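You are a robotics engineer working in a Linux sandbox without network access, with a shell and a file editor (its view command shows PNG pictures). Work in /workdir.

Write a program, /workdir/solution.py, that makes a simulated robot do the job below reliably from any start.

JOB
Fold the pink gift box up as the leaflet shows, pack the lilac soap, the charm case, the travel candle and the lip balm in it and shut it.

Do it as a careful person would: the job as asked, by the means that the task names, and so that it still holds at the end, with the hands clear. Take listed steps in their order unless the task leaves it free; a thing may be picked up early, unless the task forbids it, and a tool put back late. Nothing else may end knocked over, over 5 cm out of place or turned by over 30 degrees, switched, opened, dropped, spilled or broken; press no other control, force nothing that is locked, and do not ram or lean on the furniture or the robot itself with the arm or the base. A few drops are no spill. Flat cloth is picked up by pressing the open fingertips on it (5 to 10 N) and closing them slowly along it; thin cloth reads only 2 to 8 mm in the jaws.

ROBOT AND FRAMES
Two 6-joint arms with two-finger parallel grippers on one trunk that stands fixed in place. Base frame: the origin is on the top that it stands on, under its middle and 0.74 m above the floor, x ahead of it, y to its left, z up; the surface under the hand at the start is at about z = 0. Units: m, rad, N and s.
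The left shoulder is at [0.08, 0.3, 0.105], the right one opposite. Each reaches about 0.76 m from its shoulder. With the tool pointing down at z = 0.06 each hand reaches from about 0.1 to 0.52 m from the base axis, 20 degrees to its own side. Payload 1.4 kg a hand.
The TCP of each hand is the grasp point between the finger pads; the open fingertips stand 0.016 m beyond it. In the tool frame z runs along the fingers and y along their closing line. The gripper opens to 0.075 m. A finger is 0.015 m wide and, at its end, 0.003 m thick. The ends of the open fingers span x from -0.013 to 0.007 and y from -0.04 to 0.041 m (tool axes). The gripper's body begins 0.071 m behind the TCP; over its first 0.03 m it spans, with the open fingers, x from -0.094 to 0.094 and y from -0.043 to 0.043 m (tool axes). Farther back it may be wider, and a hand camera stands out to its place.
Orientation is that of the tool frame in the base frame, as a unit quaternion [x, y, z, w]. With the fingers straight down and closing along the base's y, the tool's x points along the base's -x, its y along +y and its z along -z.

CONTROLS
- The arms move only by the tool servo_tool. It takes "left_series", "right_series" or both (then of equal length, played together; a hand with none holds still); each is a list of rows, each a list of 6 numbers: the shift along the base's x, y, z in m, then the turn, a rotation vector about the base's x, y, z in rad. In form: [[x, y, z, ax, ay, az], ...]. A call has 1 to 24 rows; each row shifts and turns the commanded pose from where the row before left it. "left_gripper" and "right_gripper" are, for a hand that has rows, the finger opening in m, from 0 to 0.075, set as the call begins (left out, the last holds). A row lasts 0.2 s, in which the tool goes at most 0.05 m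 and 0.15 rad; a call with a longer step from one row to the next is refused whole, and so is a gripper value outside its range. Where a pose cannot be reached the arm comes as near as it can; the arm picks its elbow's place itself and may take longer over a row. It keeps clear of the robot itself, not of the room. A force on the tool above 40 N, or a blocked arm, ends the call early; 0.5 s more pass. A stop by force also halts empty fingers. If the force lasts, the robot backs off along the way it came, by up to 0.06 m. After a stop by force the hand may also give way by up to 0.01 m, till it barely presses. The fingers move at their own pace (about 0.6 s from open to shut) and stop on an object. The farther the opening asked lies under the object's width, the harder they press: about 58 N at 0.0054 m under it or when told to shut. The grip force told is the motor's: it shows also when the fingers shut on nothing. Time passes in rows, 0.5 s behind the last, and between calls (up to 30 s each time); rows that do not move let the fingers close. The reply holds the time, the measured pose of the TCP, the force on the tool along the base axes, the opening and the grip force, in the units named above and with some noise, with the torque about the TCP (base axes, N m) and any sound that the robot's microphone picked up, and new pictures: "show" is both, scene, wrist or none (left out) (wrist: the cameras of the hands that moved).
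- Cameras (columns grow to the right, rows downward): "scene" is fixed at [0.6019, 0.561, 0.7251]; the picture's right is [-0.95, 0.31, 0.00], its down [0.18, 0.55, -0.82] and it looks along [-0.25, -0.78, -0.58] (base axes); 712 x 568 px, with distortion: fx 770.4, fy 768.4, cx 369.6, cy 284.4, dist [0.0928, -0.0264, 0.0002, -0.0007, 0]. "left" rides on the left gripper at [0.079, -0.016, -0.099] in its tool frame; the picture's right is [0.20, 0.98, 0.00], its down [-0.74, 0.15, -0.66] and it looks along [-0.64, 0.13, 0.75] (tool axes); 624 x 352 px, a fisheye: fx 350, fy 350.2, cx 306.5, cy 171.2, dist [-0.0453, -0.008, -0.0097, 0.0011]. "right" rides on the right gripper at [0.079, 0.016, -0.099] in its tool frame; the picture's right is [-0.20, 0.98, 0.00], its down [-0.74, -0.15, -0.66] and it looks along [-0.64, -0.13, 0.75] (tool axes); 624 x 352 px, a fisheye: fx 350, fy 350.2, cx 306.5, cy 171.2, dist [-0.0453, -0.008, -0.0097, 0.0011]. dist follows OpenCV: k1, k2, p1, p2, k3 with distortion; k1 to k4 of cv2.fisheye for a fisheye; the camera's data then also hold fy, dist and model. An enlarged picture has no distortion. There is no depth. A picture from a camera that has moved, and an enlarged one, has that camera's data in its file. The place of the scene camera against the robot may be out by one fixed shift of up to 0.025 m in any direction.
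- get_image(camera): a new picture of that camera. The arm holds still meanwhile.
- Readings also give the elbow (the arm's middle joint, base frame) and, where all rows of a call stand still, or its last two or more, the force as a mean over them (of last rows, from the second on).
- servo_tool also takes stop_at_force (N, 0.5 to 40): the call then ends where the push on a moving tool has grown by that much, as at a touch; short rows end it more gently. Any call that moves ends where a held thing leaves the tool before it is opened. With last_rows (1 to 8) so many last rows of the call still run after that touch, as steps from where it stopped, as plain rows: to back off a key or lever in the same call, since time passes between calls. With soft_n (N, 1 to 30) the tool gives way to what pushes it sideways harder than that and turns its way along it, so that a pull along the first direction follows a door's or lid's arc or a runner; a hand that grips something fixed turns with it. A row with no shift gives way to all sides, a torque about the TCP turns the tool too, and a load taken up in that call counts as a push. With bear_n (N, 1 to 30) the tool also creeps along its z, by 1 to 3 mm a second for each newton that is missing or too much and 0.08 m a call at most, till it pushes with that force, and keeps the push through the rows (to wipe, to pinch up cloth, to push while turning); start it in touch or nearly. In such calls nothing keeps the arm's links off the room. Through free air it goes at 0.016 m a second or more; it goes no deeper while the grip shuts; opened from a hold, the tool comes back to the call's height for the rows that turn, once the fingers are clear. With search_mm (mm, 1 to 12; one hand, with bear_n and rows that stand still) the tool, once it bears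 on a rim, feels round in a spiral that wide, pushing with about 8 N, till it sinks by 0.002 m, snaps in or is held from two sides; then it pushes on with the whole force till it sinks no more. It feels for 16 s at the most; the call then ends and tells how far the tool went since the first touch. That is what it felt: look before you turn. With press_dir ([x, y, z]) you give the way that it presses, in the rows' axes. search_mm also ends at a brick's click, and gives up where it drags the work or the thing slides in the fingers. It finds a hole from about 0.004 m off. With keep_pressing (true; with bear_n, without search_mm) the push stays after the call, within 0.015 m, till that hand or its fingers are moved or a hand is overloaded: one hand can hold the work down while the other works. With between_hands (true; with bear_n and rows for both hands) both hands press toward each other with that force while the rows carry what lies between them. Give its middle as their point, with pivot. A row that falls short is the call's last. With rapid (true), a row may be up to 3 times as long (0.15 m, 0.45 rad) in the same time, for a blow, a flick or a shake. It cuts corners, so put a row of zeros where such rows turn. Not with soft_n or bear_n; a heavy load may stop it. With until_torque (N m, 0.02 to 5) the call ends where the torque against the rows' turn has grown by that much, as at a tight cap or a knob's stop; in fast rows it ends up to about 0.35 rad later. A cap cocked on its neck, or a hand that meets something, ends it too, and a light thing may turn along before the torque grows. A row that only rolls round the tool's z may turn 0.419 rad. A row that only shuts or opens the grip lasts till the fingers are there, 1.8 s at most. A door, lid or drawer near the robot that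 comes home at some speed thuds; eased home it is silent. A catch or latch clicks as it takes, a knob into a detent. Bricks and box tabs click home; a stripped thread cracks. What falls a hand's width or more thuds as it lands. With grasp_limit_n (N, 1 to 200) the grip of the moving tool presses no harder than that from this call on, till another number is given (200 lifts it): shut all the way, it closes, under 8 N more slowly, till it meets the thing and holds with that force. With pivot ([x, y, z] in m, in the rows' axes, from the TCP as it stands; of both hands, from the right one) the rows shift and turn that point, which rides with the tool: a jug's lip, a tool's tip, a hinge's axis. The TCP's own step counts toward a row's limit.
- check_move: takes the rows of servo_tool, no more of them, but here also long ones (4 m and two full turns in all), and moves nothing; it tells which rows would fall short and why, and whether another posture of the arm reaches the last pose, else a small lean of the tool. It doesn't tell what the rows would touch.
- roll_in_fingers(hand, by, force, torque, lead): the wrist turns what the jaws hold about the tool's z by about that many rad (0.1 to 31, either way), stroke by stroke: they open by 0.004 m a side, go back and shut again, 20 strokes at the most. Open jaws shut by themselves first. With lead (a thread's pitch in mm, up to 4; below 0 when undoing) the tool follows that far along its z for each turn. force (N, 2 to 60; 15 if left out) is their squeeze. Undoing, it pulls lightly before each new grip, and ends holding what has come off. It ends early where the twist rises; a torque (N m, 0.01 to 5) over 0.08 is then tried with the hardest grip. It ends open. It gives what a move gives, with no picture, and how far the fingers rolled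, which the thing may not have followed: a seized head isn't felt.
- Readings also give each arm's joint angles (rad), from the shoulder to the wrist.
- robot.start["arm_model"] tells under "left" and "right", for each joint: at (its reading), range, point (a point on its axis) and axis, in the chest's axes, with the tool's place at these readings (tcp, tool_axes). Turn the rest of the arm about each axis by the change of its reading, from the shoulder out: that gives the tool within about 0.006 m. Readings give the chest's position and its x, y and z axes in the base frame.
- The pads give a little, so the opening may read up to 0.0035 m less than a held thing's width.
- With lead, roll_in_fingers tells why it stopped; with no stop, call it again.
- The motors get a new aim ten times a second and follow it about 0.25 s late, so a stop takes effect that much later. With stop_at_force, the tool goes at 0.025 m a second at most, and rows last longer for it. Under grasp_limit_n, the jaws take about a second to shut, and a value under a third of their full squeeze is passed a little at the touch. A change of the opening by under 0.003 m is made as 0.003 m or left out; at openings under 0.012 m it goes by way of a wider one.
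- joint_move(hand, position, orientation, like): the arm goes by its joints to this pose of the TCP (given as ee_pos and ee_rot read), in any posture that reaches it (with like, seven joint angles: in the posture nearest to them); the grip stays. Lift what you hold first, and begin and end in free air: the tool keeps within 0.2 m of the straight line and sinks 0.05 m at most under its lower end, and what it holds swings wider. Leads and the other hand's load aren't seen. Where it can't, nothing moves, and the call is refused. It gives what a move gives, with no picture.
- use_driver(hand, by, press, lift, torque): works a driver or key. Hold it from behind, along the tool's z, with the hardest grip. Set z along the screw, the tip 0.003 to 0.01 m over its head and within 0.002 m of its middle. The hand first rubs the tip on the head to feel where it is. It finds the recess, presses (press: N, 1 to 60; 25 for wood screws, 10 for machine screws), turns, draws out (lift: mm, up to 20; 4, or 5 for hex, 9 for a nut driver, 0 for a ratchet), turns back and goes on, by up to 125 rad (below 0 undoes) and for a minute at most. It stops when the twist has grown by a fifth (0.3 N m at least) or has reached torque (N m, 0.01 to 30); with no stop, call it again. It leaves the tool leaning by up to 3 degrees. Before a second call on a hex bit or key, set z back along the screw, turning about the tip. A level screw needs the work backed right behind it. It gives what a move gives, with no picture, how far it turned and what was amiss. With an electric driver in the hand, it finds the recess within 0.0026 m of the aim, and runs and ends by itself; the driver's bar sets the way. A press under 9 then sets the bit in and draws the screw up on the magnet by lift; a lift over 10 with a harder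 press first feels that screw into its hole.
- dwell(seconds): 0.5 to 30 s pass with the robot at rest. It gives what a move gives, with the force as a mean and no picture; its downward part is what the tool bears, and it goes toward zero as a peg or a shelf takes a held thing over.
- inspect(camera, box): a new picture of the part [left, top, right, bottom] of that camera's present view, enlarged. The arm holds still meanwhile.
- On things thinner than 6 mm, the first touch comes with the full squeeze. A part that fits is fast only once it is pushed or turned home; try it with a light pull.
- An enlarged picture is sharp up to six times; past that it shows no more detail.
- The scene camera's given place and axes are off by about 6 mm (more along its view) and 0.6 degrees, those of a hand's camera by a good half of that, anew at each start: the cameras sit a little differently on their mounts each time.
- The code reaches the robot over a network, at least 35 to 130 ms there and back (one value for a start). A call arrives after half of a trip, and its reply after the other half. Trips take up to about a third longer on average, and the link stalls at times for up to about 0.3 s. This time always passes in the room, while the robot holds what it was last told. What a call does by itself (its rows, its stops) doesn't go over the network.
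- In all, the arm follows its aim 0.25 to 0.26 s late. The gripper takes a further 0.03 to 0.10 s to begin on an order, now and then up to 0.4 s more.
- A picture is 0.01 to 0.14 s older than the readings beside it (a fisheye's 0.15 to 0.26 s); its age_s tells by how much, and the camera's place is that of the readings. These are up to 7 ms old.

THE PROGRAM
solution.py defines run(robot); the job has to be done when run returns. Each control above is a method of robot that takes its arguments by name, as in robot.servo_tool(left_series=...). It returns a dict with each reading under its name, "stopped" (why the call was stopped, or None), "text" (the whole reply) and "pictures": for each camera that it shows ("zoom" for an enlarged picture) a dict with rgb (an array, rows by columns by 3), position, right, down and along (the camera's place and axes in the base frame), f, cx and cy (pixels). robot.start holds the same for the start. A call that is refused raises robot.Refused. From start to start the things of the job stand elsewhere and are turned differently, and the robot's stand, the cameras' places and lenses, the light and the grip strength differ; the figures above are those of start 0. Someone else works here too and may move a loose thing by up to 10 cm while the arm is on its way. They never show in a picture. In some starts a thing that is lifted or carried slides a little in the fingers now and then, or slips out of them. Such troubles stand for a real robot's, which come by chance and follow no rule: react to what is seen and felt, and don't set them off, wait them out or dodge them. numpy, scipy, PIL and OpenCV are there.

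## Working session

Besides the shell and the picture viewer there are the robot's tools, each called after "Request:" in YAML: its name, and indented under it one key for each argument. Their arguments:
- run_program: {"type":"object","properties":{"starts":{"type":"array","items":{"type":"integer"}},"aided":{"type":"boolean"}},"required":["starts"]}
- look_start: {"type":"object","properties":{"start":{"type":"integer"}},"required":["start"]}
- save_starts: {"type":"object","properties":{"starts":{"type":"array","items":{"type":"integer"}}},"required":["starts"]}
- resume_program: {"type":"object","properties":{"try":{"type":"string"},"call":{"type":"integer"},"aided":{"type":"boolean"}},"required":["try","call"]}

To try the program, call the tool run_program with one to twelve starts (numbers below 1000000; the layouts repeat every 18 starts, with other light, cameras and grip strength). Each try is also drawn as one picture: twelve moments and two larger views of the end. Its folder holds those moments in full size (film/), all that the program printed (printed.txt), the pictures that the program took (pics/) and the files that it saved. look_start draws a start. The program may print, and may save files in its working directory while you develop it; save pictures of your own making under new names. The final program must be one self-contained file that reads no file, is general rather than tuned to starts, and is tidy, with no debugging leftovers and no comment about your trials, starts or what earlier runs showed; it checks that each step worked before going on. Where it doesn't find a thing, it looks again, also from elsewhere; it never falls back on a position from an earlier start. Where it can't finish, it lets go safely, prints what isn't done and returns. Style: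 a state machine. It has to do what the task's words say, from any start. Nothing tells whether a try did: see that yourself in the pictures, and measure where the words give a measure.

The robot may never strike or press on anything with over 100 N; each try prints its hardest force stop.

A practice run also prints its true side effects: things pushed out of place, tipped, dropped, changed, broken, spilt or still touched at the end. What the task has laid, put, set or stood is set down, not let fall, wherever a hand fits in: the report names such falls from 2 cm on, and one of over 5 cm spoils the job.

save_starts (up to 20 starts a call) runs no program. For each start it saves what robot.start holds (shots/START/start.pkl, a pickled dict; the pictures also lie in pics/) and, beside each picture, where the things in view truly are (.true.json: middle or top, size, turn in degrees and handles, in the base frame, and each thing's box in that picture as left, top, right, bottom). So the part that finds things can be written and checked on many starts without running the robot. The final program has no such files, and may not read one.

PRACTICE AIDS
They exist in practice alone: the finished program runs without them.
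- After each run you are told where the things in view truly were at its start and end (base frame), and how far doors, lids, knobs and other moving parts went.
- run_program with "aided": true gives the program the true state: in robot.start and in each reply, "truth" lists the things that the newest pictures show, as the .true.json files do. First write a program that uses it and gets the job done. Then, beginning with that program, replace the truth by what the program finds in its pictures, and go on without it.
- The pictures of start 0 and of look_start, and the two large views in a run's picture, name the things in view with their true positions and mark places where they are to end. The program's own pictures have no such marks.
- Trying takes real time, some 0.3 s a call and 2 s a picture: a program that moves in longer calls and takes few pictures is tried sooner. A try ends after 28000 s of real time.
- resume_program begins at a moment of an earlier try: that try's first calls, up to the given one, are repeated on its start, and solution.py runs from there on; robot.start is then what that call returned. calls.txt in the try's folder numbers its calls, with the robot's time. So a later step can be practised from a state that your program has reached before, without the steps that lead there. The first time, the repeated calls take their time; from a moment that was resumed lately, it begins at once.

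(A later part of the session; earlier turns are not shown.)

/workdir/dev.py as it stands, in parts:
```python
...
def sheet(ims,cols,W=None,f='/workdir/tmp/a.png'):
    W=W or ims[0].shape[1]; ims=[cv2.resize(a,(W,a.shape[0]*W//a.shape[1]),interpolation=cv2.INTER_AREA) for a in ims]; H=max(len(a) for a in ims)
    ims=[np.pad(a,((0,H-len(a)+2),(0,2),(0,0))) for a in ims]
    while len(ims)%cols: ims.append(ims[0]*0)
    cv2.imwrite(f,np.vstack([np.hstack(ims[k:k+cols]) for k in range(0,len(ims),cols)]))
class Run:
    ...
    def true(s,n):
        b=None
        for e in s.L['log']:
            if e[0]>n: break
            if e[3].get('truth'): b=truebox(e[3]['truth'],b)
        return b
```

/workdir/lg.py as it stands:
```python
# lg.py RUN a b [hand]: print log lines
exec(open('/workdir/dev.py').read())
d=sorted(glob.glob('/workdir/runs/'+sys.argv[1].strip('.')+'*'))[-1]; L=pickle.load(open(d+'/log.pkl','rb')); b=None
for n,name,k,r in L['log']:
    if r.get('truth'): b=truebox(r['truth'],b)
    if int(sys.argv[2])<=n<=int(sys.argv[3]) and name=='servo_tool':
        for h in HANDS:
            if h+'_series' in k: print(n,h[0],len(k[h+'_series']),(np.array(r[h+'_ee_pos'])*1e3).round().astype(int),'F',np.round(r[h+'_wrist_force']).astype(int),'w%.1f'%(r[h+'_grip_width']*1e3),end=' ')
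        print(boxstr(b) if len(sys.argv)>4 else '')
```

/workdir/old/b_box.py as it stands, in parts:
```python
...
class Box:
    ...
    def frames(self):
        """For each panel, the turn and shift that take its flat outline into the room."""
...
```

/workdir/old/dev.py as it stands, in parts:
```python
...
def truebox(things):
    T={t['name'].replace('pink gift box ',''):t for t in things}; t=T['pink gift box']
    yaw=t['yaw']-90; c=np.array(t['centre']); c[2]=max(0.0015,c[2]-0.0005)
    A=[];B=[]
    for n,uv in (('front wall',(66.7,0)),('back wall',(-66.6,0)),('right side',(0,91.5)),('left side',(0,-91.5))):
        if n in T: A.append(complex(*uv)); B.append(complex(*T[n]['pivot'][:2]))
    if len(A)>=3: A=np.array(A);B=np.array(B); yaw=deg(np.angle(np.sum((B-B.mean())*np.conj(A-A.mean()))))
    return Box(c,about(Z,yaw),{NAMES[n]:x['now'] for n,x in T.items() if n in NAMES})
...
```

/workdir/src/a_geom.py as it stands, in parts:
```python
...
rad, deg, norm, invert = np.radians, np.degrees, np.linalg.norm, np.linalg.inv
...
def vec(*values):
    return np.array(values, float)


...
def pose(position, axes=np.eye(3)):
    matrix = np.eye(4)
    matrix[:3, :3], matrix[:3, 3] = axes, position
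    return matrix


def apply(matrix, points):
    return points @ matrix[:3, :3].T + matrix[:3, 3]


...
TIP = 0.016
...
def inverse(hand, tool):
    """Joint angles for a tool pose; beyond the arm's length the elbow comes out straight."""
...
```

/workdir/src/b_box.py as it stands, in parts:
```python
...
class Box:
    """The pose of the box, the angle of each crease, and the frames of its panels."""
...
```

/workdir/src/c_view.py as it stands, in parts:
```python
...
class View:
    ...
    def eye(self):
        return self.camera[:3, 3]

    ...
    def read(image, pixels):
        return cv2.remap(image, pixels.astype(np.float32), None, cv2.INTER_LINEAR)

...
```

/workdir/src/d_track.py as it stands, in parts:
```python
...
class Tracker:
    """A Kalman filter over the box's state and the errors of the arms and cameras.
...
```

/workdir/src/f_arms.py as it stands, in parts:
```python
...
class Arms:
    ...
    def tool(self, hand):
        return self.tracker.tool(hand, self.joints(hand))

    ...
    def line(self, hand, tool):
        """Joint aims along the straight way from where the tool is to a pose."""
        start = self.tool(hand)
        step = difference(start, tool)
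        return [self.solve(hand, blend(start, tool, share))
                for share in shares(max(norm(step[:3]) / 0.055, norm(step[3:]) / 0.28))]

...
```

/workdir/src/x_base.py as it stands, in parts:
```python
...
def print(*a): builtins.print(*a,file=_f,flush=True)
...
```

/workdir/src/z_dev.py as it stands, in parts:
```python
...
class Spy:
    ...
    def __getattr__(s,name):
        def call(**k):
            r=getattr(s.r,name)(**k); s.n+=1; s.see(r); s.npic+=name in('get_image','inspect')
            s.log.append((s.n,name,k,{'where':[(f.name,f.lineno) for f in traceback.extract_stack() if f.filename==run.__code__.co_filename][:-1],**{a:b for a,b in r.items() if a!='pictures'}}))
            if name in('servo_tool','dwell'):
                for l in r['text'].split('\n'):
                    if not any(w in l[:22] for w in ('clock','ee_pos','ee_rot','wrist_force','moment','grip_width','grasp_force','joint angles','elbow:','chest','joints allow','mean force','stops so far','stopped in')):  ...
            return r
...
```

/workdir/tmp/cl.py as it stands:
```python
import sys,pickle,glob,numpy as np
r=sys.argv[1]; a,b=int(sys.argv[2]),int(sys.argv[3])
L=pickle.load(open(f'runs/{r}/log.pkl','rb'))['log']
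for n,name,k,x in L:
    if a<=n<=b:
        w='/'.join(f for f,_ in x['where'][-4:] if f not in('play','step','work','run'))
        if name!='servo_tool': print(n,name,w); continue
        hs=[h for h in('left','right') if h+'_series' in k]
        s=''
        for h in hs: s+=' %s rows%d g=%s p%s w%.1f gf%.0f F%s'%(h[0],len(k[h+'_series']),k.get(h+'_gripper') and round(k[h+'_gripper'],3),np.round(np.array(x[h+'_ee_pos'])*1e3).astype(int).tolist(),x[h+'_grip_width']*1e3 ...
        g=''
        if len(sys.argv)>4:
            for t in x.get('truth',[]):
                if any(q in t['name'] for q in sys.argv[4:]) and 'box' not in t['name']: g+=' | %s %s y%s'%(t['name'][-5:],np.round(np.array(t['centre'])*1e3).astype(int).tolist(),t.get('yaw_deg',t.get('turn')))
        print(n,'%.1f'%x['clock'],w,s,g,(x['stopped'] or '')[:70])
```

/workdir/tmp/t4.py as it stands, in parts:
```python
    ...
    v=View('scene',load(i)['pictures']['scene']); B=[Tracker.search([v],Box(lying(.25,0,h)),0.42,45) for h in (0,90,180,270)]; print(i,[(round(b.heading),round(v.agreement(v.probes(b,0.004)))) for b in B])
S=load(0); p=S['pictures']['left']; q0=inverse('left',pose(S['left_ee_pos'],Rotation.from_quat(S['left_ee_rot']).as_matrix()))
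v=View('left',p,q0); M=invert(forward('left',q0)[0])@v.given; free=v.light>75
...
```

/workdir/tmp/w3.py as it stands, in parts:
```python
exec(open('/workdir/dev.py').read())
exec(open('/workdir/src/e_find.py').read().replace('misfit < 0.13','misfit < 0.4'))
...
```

```bash
cd /workdir && cat > tmp/tk.py <<'E'
exec(open('/workdir/dev.py').read())
# side view of the closing: tk.py RUN[:first call] ...
ims=[]
for r in sys.argv[1:]:
    r,*k0=r.split(':'); R=Run(r); b=None; seen=False; im=np.full((400,520,3),255,np.uint8); i=0; print(r)
    def px(p): return int(60+p[0]*3500),int(390-p[2]*3500)
    for n,name,k,x in R.L['log']:
        if x.get('truth'): b=truebox(x['truth'],b)
        w=[f for f,_ in x['where']]
        if k0 and n<int(k0[0]): continue
        if 'tuck_in' in w and name=='servo_tool' and 'look' not in w and 'release' not in w and 'rise' not in w:
            if not seen:
                S=pickle.loads([s for m,s in R.L['snaps'] if m<n][-1]); t=Tracker(); t.errors=S['errors']; off=R.true(n-1).place@invert(Box(*S['box']).place)
                cv2.polylines(im,[np.array([px(p) for p in ((0.0682,0,0),(0.0682,0,0.0445),(0.0585,0,0.0445),(0.0585,0,0))])],False,(0,0,0),1); cv2.line(im,px((-0.06,0,0.0432)),px((0.06,0,0.0432)),(150,150,150))
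            seen=True; B=Box(np.eye(4),b.angles); a=b.angles
            T=invert(b.place)@off@t.tool('left',inverse('left',pose(x['left_ee_pos'],Rotation.from_quat(x['left_ee_rot']).as_matrix())))
            P=[apply(B.frames['lid'],vec(-0.1093,0,0)),apply(B.frames['lid'],vec(-0.2323,0,0)),apply(B.frames['tuck'],vec(-0.267,0,0))]
            c=[(200,200,200),(200,200,200),(255,0,0),(0,160,0),(0,0,255),(200,0,200),(0,180,220),(0,0,0),(120,120,120)][min(i,8)]
            if 2<=i<8:
                cv2.polylines(im,[np.array([px(p) for p in P])],False,c,2)
                cv2.polylines(im,[np.array([px(apply(T,vec(*p))) for p in ((0.005,0,-0.01),(0.005,0,0.016),(-0.008,0,0.016),(-0.026,0,-0.004))])],False,c,1)
                tip=apply(invert(B.frames['tuck'])@T,np.array([(0.005,0,TIP),(-0.008,0,TIP)]))
                print('  ',n,'%.0f/%.0f/%.0f'%(a['back'],a['lid'],a['tuck']),'hinge',(P[1][::2]*1e3).round(),'edge',(P[2][::2]*1e3).round(),'tip r',((-0.2323-tip[:,0])*1e3).round(),'n',(tip[:,2]*1e3).round(),'F',(b.place[:3,:3].T@x['left_wrist_force'])[::2].round(),'w %.0f/%.0f'%(a['wing+'],a['wing-']),'y%.0f'%(b.centre[1]*1e3))
            i+=1
        elif seen: break
    cv2.putText(im,r,(5,20),0,0.6,(0,0,0),1); ims.append(im)
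sheet(ims,3)
E
python3 tmp/tk.py 069_start{10,12,0,6,14,16}; sed -n 1,58p src/b_box.py
```

```text
069_start10
   511 84/72/72 hinge [42. 92.] edge [65. 66.] tip r [21. 20.] n [-2. -4.] F [2. 2.] w 89/90 y84
   512 84/70/106 hinge [40. 95.] edge [46. 61.] tip r [20. 19.] n [-1. -3.] F [5. 3.] w 89/90 y84
   513 84/74/112 hinge [44. 87.] edge [44. 52.] tip r [21. 19.] n [-1. -3.] F [3. 3.] w 89/90 y84
   514 86/82/112 hinge [50. 70.] edge [45. 36.] tip r [20. 18.] n [-2. -4.] F [4. 2.] w 89/90 y83
   515 86/83/91 hinge [51. 67.] edge [57. 33.] tip r [22. 21.] n [-18. -21.] F [ 0. -0.] w 89/90 y84
   516 88/95/85 hinge [55. 36.] edge [56.  1.] tip r [-3. -5.] n [9. 8.] F [1. 7.] w 89/90 y84
069_start12
   503 85/68/69 hinge [40. 97.] edge [66. 74.] tip r [23. 23.] n [ 0. -2.] F [2. 2.] w 89/89 y93
   504 85/66/104 hinge [ 37. 103.] edge [46. 69.] tip r [23. 22.] n [-1. -3.] F [4. 4.] w 89/89 y93
   505 85/72/109 hinge [42. 91.] edge [45. 57.] tip r [23. 22.] n [-2. -4.] F [5. 3.] w 89/89 y93
   506 86/80/111 hinge [49. 73.] edge [45. 39.] tip r [23. 21.] n [-2. -4.] F [4. 2.] w 89/89 y93
   507 86/81/91 hinge [50. 70.] edge [57. 37.] tip r [23. 23.] n [-17. -19.] F [-0.  0.] w 89/89 y94
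   508 88/94/86 hinge [55. 39.] edge [56.  5.] tip r [ 0. -2.] n [9. 8.] F [0. 4.] w 89/89 y94
069_start0
   511 85/68/73 hinge [40. 98.] edge [64. 73.] tip r [23. 23.] n [-1. -3.] F [2. 3.] w 86/86 y86
   512 85/66/108 hinge [ 37. 102.] edge [44. 68.] tip r [23. 22.] n [-2. -4.] F [3. 4.] w 86/86 y86
   513 85/70/114 hinge [42. 94.] edge [42. 59.] tip r [23. 22.] n [-2. -4.] F [5. 4.] w 86/86 y86
   514 85/79/115 hinge [48. 76.] edge [43. 41.] tip r [23. 21.] n [-3. -4.] F [4. 2.] w 87/86 y86
   515 86/80/91 hinge [49. 74.] edge [57. 40.] tip r [27. 26.] n [-17. -19.] F [-1. -1.] w 87/86 y87
   516 63/41/91 hinge [-57. 157.] edge [-23. 149.] tip r [122. 123.] n [96. 94.] F [1. 1.] w 87/86 y101
069_start6
   496 87/69/74 hinge [44. 93.] edge [66. 67.] tip r [21. 21.] n [-3. -6.] F [3. 3.] w 87/87 y88
   497 87/66/109 hinge [42. 97.] edge [46. 63.] tip r [20. 18.] n [-3. -5.] F [5. 4.] w 87/87 y88
   498 87/71/114 hinge [46. 89.] edge [44. 54.] tip r [20. 18.] n [-3. -5.] F [4. 3.] w 87/87 y88
   499 88/79/114 hinge [51. 71.] edge [45. 36.] tip r [19. 17.] n [-3. -5.] F [3. 2.] w 87/87 y88
   500 65/41/114 hinge [-50. 157.] edge [-23. 134.] tip r [152. 152.] n [11.  8.] F [ 1. -0.] w 87/87 y103
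   501 65/41/114 hinge [-50. 157.] edge [-24. 135.] tip r [146. 146.] n [37. 35.] F [1. 1.] w 87/87 y104
069_start14
   541 89/64/74 hinge [43. 98.] edge [66. 72.] tip r [25. 24.] n [-3. -6.] F [2. 2.] w 90/90 y82
   542 89/62/106 hinge [ 41. 102.] edge [49. 68.] tip r [24. 22.] n [-3. -5.] F [4. 3.] w 90/90 y83
   543 89/66/111 hinge [45. 94.] edge [47. 59.] tip r [24. 22.] n [-3. -5.] F [4. 3.] w 90/90 y83
   544 90/74/111 hinge [51. 77.] edge [48. 43.] tip r [24. 22.] n [-3. -5.] F [3. 2.] w 90/90 y83
   545 66/38/111 hinge [-54. 158.] edge [-26. 138.] tip r [155. 156.] n [19. 16.] F [-0. -1.] w 90/90 y98
   546 63/38/111 hinge [-61. 159.] edge [-32. 140.] tip r [153. 152.] n [50. 48.] F [-0.  1.] w 90/90 y100
069_start16
   573 85/64/84 hinge [ 36. 106.] edge [57. 78.] tip r [36. 35.] n [-2. -5.] F [1. 2.] w 86/86 y92
   574 86/60/108 hinge [ 32. 112.] edge [42. 78.] tip r [35. 34.] n [-2. -5.] F [3. 3.] w 86/86 y92
   575 86/65/111 hinge [ 38. 103.] edge [42. 68.] tip r [35. 34.] n [-2. -5.] F [3. 2.] w 86/86 y92
   576 86/73/110 hinge [46. 86.] edge [46. 52.] tip r [36. 34.] n [-3. -5.] F [2. 2.] w 86/86 y92
   577 63/37/110 hinge [-63. 159.] edge [-33. 141.] tip r [160. 161.] n [30. 27.] F [-1. -0.] w 87/86 y107
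   578 63/37/110 hinge [-64. 159.] edge [-34. 141.] tip r [154. 154.] n [58. 56.] F [1. 0.] w 87/86 y107
# ---------------------------------------------------------------- box model
# Box frame: origin in the middle of the base, x toward the front wall, z up.
# "+" and "-" name the panels on its +y and -y side. Outlines are in mm, flat.

CARD = 0.003
TAG = {1: "+", -1: "-"}


class Panel:
    """A convex piece of card that hinges on its parent; `cuts` are its free edges."""

    def __init__(self, parent, hinge, outward, outline, cuts):
        self.parent = parent
        self.hinge = vec(*hinge, 0) / 1000
        self.outward = vec(*outward, 0)
        self.axis = np.cross(self.outward, Z)
        self.outline = np.array([(u, v, 0) for u, v in outline]) / 1000
        steps = np.roll(self.outline, -1, 0) - self.outline
        self.normals = np.cross(steps, Z) / norm(steps, axis=1)[:, None]
        self.normals *= np.sign(self.normals[0] @ (self.outline[0] - self.outline.mean(0)))
        self.bounds = np.sum(self.outline * self.normals, 1)
        marks = [(i, share) for i, step in enumerate(steps)
                 for share in shares(norm(step) / 0.005)[:-1]]
        self.cut = [i in cuts for i, _ in marks]
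        self.rim = np.array([(self.outline[i] + steps[i] * share
                              + self.normals[i] * (i not in cuts) * CARD / 2, self.normals[i])
                             for i, share in marks])


def across(near, far, near_half, far_half):
    return [(near, -near_half), (near, near_half), (far, far_half), (far, -far_half)]


def make_panels():
    panels = {
        "base": Panel(None, (0, 0), (1, 0), across(-66.6, 66.7, 91.5, 91.5), []),
        "front": Panel("base", (66.7, 0), (1, 0), across(66.7, 109.7, 92, 92), [1, 3]),
        "top": Panel("front", (109.7, 0), (1, 0), across(109.7, 116.4, 88, 88), []),
        "inner": Panel("top", (116.4, 0), (1, 0), across(116.4, 156.6, 88.4, 85.4), [1, 2, 3]),
        "back": Panel("base", (-66.6, 0), (-1, 0), across(-66.6, -109.3, 91, 91), [1, 3]),
        "lid": Panel("back", (-109.3, 0), (-1, 0), across(-109.3, -232.3, 87, 87), []),
        "tuck": Panel("lid", (-232.3, 0), (-1, 0), across(-232.3, -267, 82, 70), [1, 2, 3]),
    }
    for s, tag in TAG.items():
        shapes = {
            "side": ("base", (0, 91.5), (0, 1),
                     [(-63.2, 91.5), (63.2, 91.5), (63.2, 134.7), (-63.2, 134.7)], [2]),
            "front ear": ("side" + tag, (63.2, 113.8), (1, 0),
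                          [(63.2, 132.7), (63.2, 94.4), (117.8, 94.4), (117.8, 123), (98, 132.7)],
                          [1, 2, 3, 4]),
            "back ear": ("side" + tag, (-63.2, 113.8), (-1, 0),
                         [(-63.2, 132.7), (-63.2, 94), (-112, 94), (-112, 123), (-95, 132.7)],
                         [1, 2, 3, 4]),
            "wing": ("lid", (-171.4, 86.7), (0, 1),
                     [(-227, 87), (-115, 87), (-119, 96), (-129, 106), (-141, 115),
                      (-155, 121.2), (-213, 121.2)], [1, 2, 3, 4, 5, 6]),
        }
        for name, (parent, hinge, outward, outline, cuts) in shapes.items():
```

View /workdir/tmp/a.png

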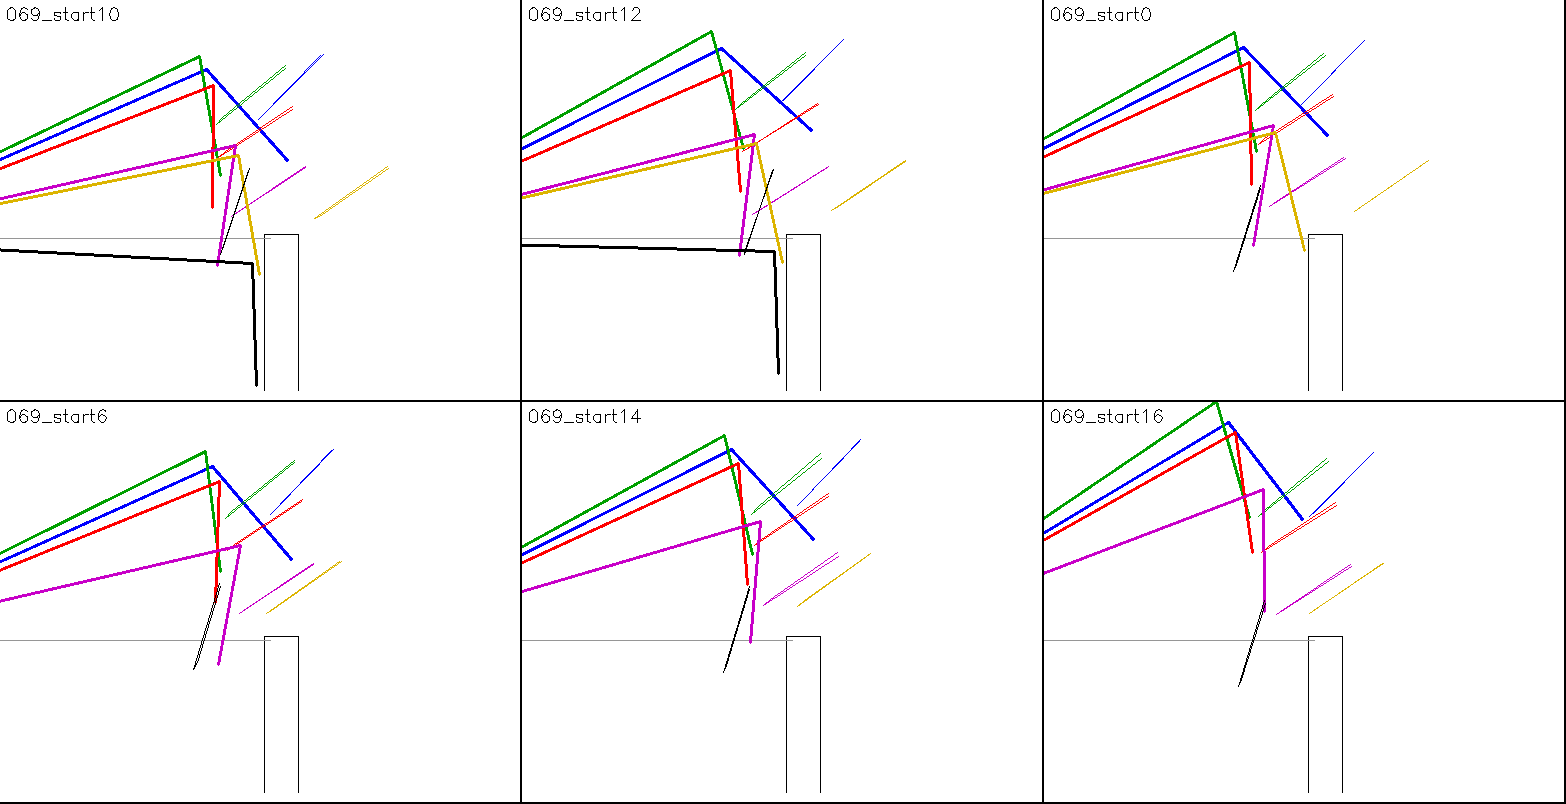

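```bash
cd /workdir; ./out 069 5 | cut -c1-120 | grep -v "look" | head -24; python3 tmp/cl.py 069_start5 17 60 soap charm | grep -v get_image | cut -c1-165 | awk 'NR<=40'; python3 lg.py 069_start5 17 60 b | awk '{print $1,$(NF-1),$NF}' | uniq -f1
```

```text
#### 069_start5
== survey 1 t1 (322,240,2) h26 
  . gifts lilac [-19, -4] charm [-18, -6] trave [-14, -4] lip b [-14, -3]
== clear_table 18 t28 (322,240,2) h26 
  . pick l 12 level 8
  . put lilac [-18, -9] [0.19 0.56] [-60.  16.]
== clear_table 39 t62 (300,575,2) h51 
== recover 47 t77 (300,575,2) h51 
!! TROUBLE the fingers do not get down beside the charm case ['clear_table', 'park', 'carry', 'carry', 'pick', 'pick']
   47  (300,575,2) h51  | w 75.0 66.1 F [-2, 0, -1] [0, -1, 0]
== recover 55 t86 (300,575,2) h51 
   55  (300,575,2) h51  | w 75.0 75.0 F [1, 2, 0] [1, 0, 0]
== recover 61 t94 (300,575,2) h51 
   61  (300,575,2) h51  | w 75.0 75.0 F [2, 0, 1] [2, 0, 0]
== recover 67 t103 (300,575,2) h51 
   67  (300,575,2) h51  | w 75.0 75.0 F [1, 0, 1] [2, 0, 1]
== recover 73 t112 (300,575,2) h51 
   73  (300,575,2) h51  | w 75.0 75.0 F [1, 1, 0] [2, 0, 0]
== END recover 74 t112 (300,575,2) h51 
18 27.9 survey/scan/pose_arms  r rows13 g=0.075 p[278, -160, 345] w75.0 gf0 F[1, 0, 0]  |  soap [224, 12, 13] yNone |  case [14, 126, 15] yNone 
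19 31.6 hover/make_way/pose_arms  r rows14 g=0.075 p[360, -285, 144] w75.0 gf0 F[0, 0, 0]  |  soap [224, 12, 13] yNone |  case [14, 126, 15] yNone 
20 37.1 carry/hover/travel  l rows24 g=0.075 p[264, 64, 139] w75.0 gf0 F[-1, 0, 1]  |  soap [224, 12, 13] yNone |  case [14, 126, 15] yNone 
21 39.5 carry/hover/travel  l rows9 g=None p[246, 0, 83] w75.0 gf0 F[0, -1, 0]  |  soap [224, 12, 13] yNone |  case [14, 126, 15] yNone 
23 40.6 pick/pick/move  l rows2 g=0.072 p[221, -13, 72] w72.0 gf0 F[0, 0, 1]  |  soap [224, 12, 13] yNone |  case [14, 126, 15] yNone 
24 41.7 pick/pick/lower  l rows2 g=None p[220, -13, 59] w72.0 gf0 F[0, 0, 1]  |  soap [224, 12, 13] yNone |  case [14, 126, 15] yNone 
25 42.9 pick/pick/lower  l rows3 g=None p[218, -13, 28] w72.0 gf0 F[0, 0, 0]  |  soap [224, 12, 13] yNone |  case [14, 126, 15] yNone 
26 43.9 pick/pick/lower  l rows2 g=None p[217, -12, 25] w72.0 gf0 F[0, -1, 13]  |  soap [224, 12, 13] yNone |  case [14, 126, 15] yNone 
27 44.7 pick/pick/lower  l rows1 g=None p[218, -12, 26] w72.0 gf0 F[1, 0, 1]  |  soap [224, 12, 13] yNone |  case [14, 126, 15] yNone 
28 45.5 pick/pick/move  l rows1 g=None p[222, -7, 26] w72.0 gf0 F[0, -2, -1]  |  soap [224, 12, 13] yNone |  case [14, 126, 15] yNone 
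29 46.4 pick/pick/settle  l rows1 g=None p[226, -7, 32] w72.0 gf0 F[-1, 1, -1]  |  soap [224, 12, 13] yNone |  case [14, 126, 15] yNone 
30 47.9 pick/pick/grip  l rows1 g=0.0 p[226, -8, 32] w47.3 gf59 F[0, -1, 0]  |  soap [223, 13, 13] yNone |  case [14, 126, 15] yNone 
31 53.5 carry/carry/ferry  l rows24 g=None p[304, 484, 69] w47.3 gf59 F[-1, 0, -1]  |  soap [322, 473, 40] yNone |  case [14, 126, 15] yNone 
32 55.8 carry/carry/ferry  l rows8 g=None p[182, 571, 49] w47.3 gf59 F[0, 0, 5]  |  soap [208, 565, 16] yNone |  case [14, 126, 15] yNone 
33 56.6 carry/carry/lower  l rows1 g=None p[182, 571, 48] w47.3 gf59 F[2, 0, 6]  |  soap [208, 565, 16] yNone |  case [14, 126, 15] yNone 
34 57.6 carry/carry/lower  l rows2 g=None p[181, 572, 47] w47.3 gf59 F[2, -2, 16]  |  soap [208, 566, 16] yNone |  case [14, 126, 15] yNone 
35 58.4 carry/carry/lower  l rows1 g=None p[182, 572, 49] w47.3 gf59 F[0, -1, 2]  |  soap [208, 566, 16] yNone |  case [14, 126, 15] yNone 
36 59.2 carry/unload/grip  l rows1 g=0.058 p[182, 572, 49] w58.2 gf0 F[0, 0, 0]  |  soap [208, 566, 16] yNone |  case [14, 126, 15] yNone 
37 60.4 carry/unload/rise  l rows3 g=None p[182, 569, 98] w58.2 gf0 F[0, -1, -1]  |  soap [208, 566, 16] yNone |  case [14, 126, 15] yNone 
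38 61.9 carry/carry/move  l rows4 g=0.075 p[160, 554, 82] w75.0 gf0 F[1, 0, -1]  |  soap [208, 566, 16] yNone |  case [14, 126, 15] yNone 
40 67.0 hover/make_way/pose_arms  l rows10 g=0.075 p[362, 284, 139] w75.0 gf0 F[0, 1, -1]  |  soap [208, 566, 16] yNone |  case [14, 126, 15] yNone 
41 70.9 carry/hover/travel  r rows16 g=0.075 p[-2, 130, 82] w75.0 gf0 F[0, -1, 0]  |  soap [208, 566, 16] yNone |  case [14, 126, 15] yNone 
43 72.4 pick/pick/move  r rows1 g=0.066 p[8, 134, 75] w66.1 gf0 F[0, -1, 0]  |  soap [208, 566, 16] yNone |  case [14, 126, 15] yNone 
44 73.2 pick/pick/lower  r rows1 g=None p[8, 135, 61] w66.1 gf0 F[0, 0, 1]  |  soap [208, 566, 16] yNone |  case [14, 126, 15] yNone 
45 74.4 pick/pick/lower  r rows3 g=None p[8, 134, 35] w65.8 gf0 F[1, -1, 5]  |  soap [208, 566, 16] yNone |  case [14, 126, 15] yNone 
46 75.6 pick/pick/lower  r rows3 g=None p[9, 134, 33] w65.8 gf0 F[2, -3, 14]  |  soap [208, 566, 16] yNone |  case [14, 126, 15] yNone 
47 76.6 pick/pick/lower  r rows2 g=None p[8, 134, 35] w66.1 gf0 F[0, -1, 0]  |  soap [208, 566, 16] yNone |  case [14, 126, 15] yNone 
49 inspect recover/zoom
50 78.5 recover/let_go/rise  l rows5 g=None p[361, 284, 199] w75.0 gf0 F[-3, 1, -2] r rows5 g=None p[9, 133, 86] w66.1 gf0 F[1, 0, -2]  |  soap [208, 566, 16] yNone 
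51 81.8 recover/look/pose_arms  r rows13 g=0.075 p[315, -81, 244] w75.0 gf0 F[0, 1, -1]  |  soap [208, 566, 16] yNone |  case [14, 126, 15] yNone 
52 85.7 recover/look/pose_arms  l rows16 g=0.075 p[316, 82, 244] w75.0 gf0 F[1, 2, 0]  |  soap [208, 566, 16] yNone |  case [14, 126, 15] yNone 
56 inspect recover/zoom
57 93.1 recover/let_go/rise  l rows5 g=None p[316, 83, 303] w75.0 gf0 F[-3, -1, -2] r rows5 g=None p[312, -81, 305] w75.0 gf0 F[-1, 1, -1]  |  soap [208, 566, 16] yN
58 94.4 recover/look/pose_arms  l rows3 g=0.075 p[315, 81, 245] w75.0 gf0 F[2, 0, 1] r rows3 g=0.075 p[314, -80, 245] w75.0 gf0 F[2, 0, 0]  |  soap [208, 566, 16] yN
18 (322,240,2) h26
28 (323,242,2) h26
31 (300,575,2) h51
```

```bash
cd /workdir && wc -l src/*.py && cat mkdev
```

```text
  165 src/a_geom.py
  143 src/b_box.py
  140 src/c_view.py
  144 src/d_track.py
  107 src/e_find.py
  157 src/f_arms.py
  190 src/g_bench.py
  207 src/gg_gifts.py
  554 src/h_job.py
  121 src/x_base.py
   30 src/y_truth.py
   71 src/z_dev.py
 2029 total
#!/usr/bin/env python3
"""mkdev [last=STATE] [from=RUN:STATE[:k],...] [first=STATE] [extra=file]"""
import sys,glob,pickle,base64,py_compile,zlib
o=dict(a.split('=') for a in sys.argv[1:]); snaps=[]
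for spec in filter(None,o.get('from','').split(',')):
    r,st,*k=spec.split(':')
    for d in sorted(glob.glob(f'/workdir/runs/{r}' + ('' if '_start' in r else '*'))):
        L=pickle.load(open(d+'/log.pkl','rb')); c=[(n,b) for n,b in L['snaps'] if pickle.loads(b)['state']==st]; i=int(k[0]) if k else 0
        if len(c)<=i or not c: continue
        n,b=c[i]; e=[e[3] for e in L['log'] if e[0]<=n and 'clock' in e[3]][-1]
        snaps.append((e['clock'],n,base64.b64encode(zlib.compress(b)).decode())); print('resume',d.split('/')[-1],'call',n,'clock',e['clock'])
s=''.join(open(f).read() for f in sorted(glob.glob('/workdir/src/[a-h]*_*.py'))+['/workdir/src/y_truth.py'])
s+=f"FIRST={o.get('first')!r}; LAST={o.get('last')!r}; SNAP={snaps!r}; OPT={o!r}\n"+open('/workdir/src/z_dev.py').read()
if 'extra' in o: s+=open(o['extra']).read()
open('/workdir/solution.py','w').write(s); py_compile.compile('/workdir/solution.py',doraise=True)
```

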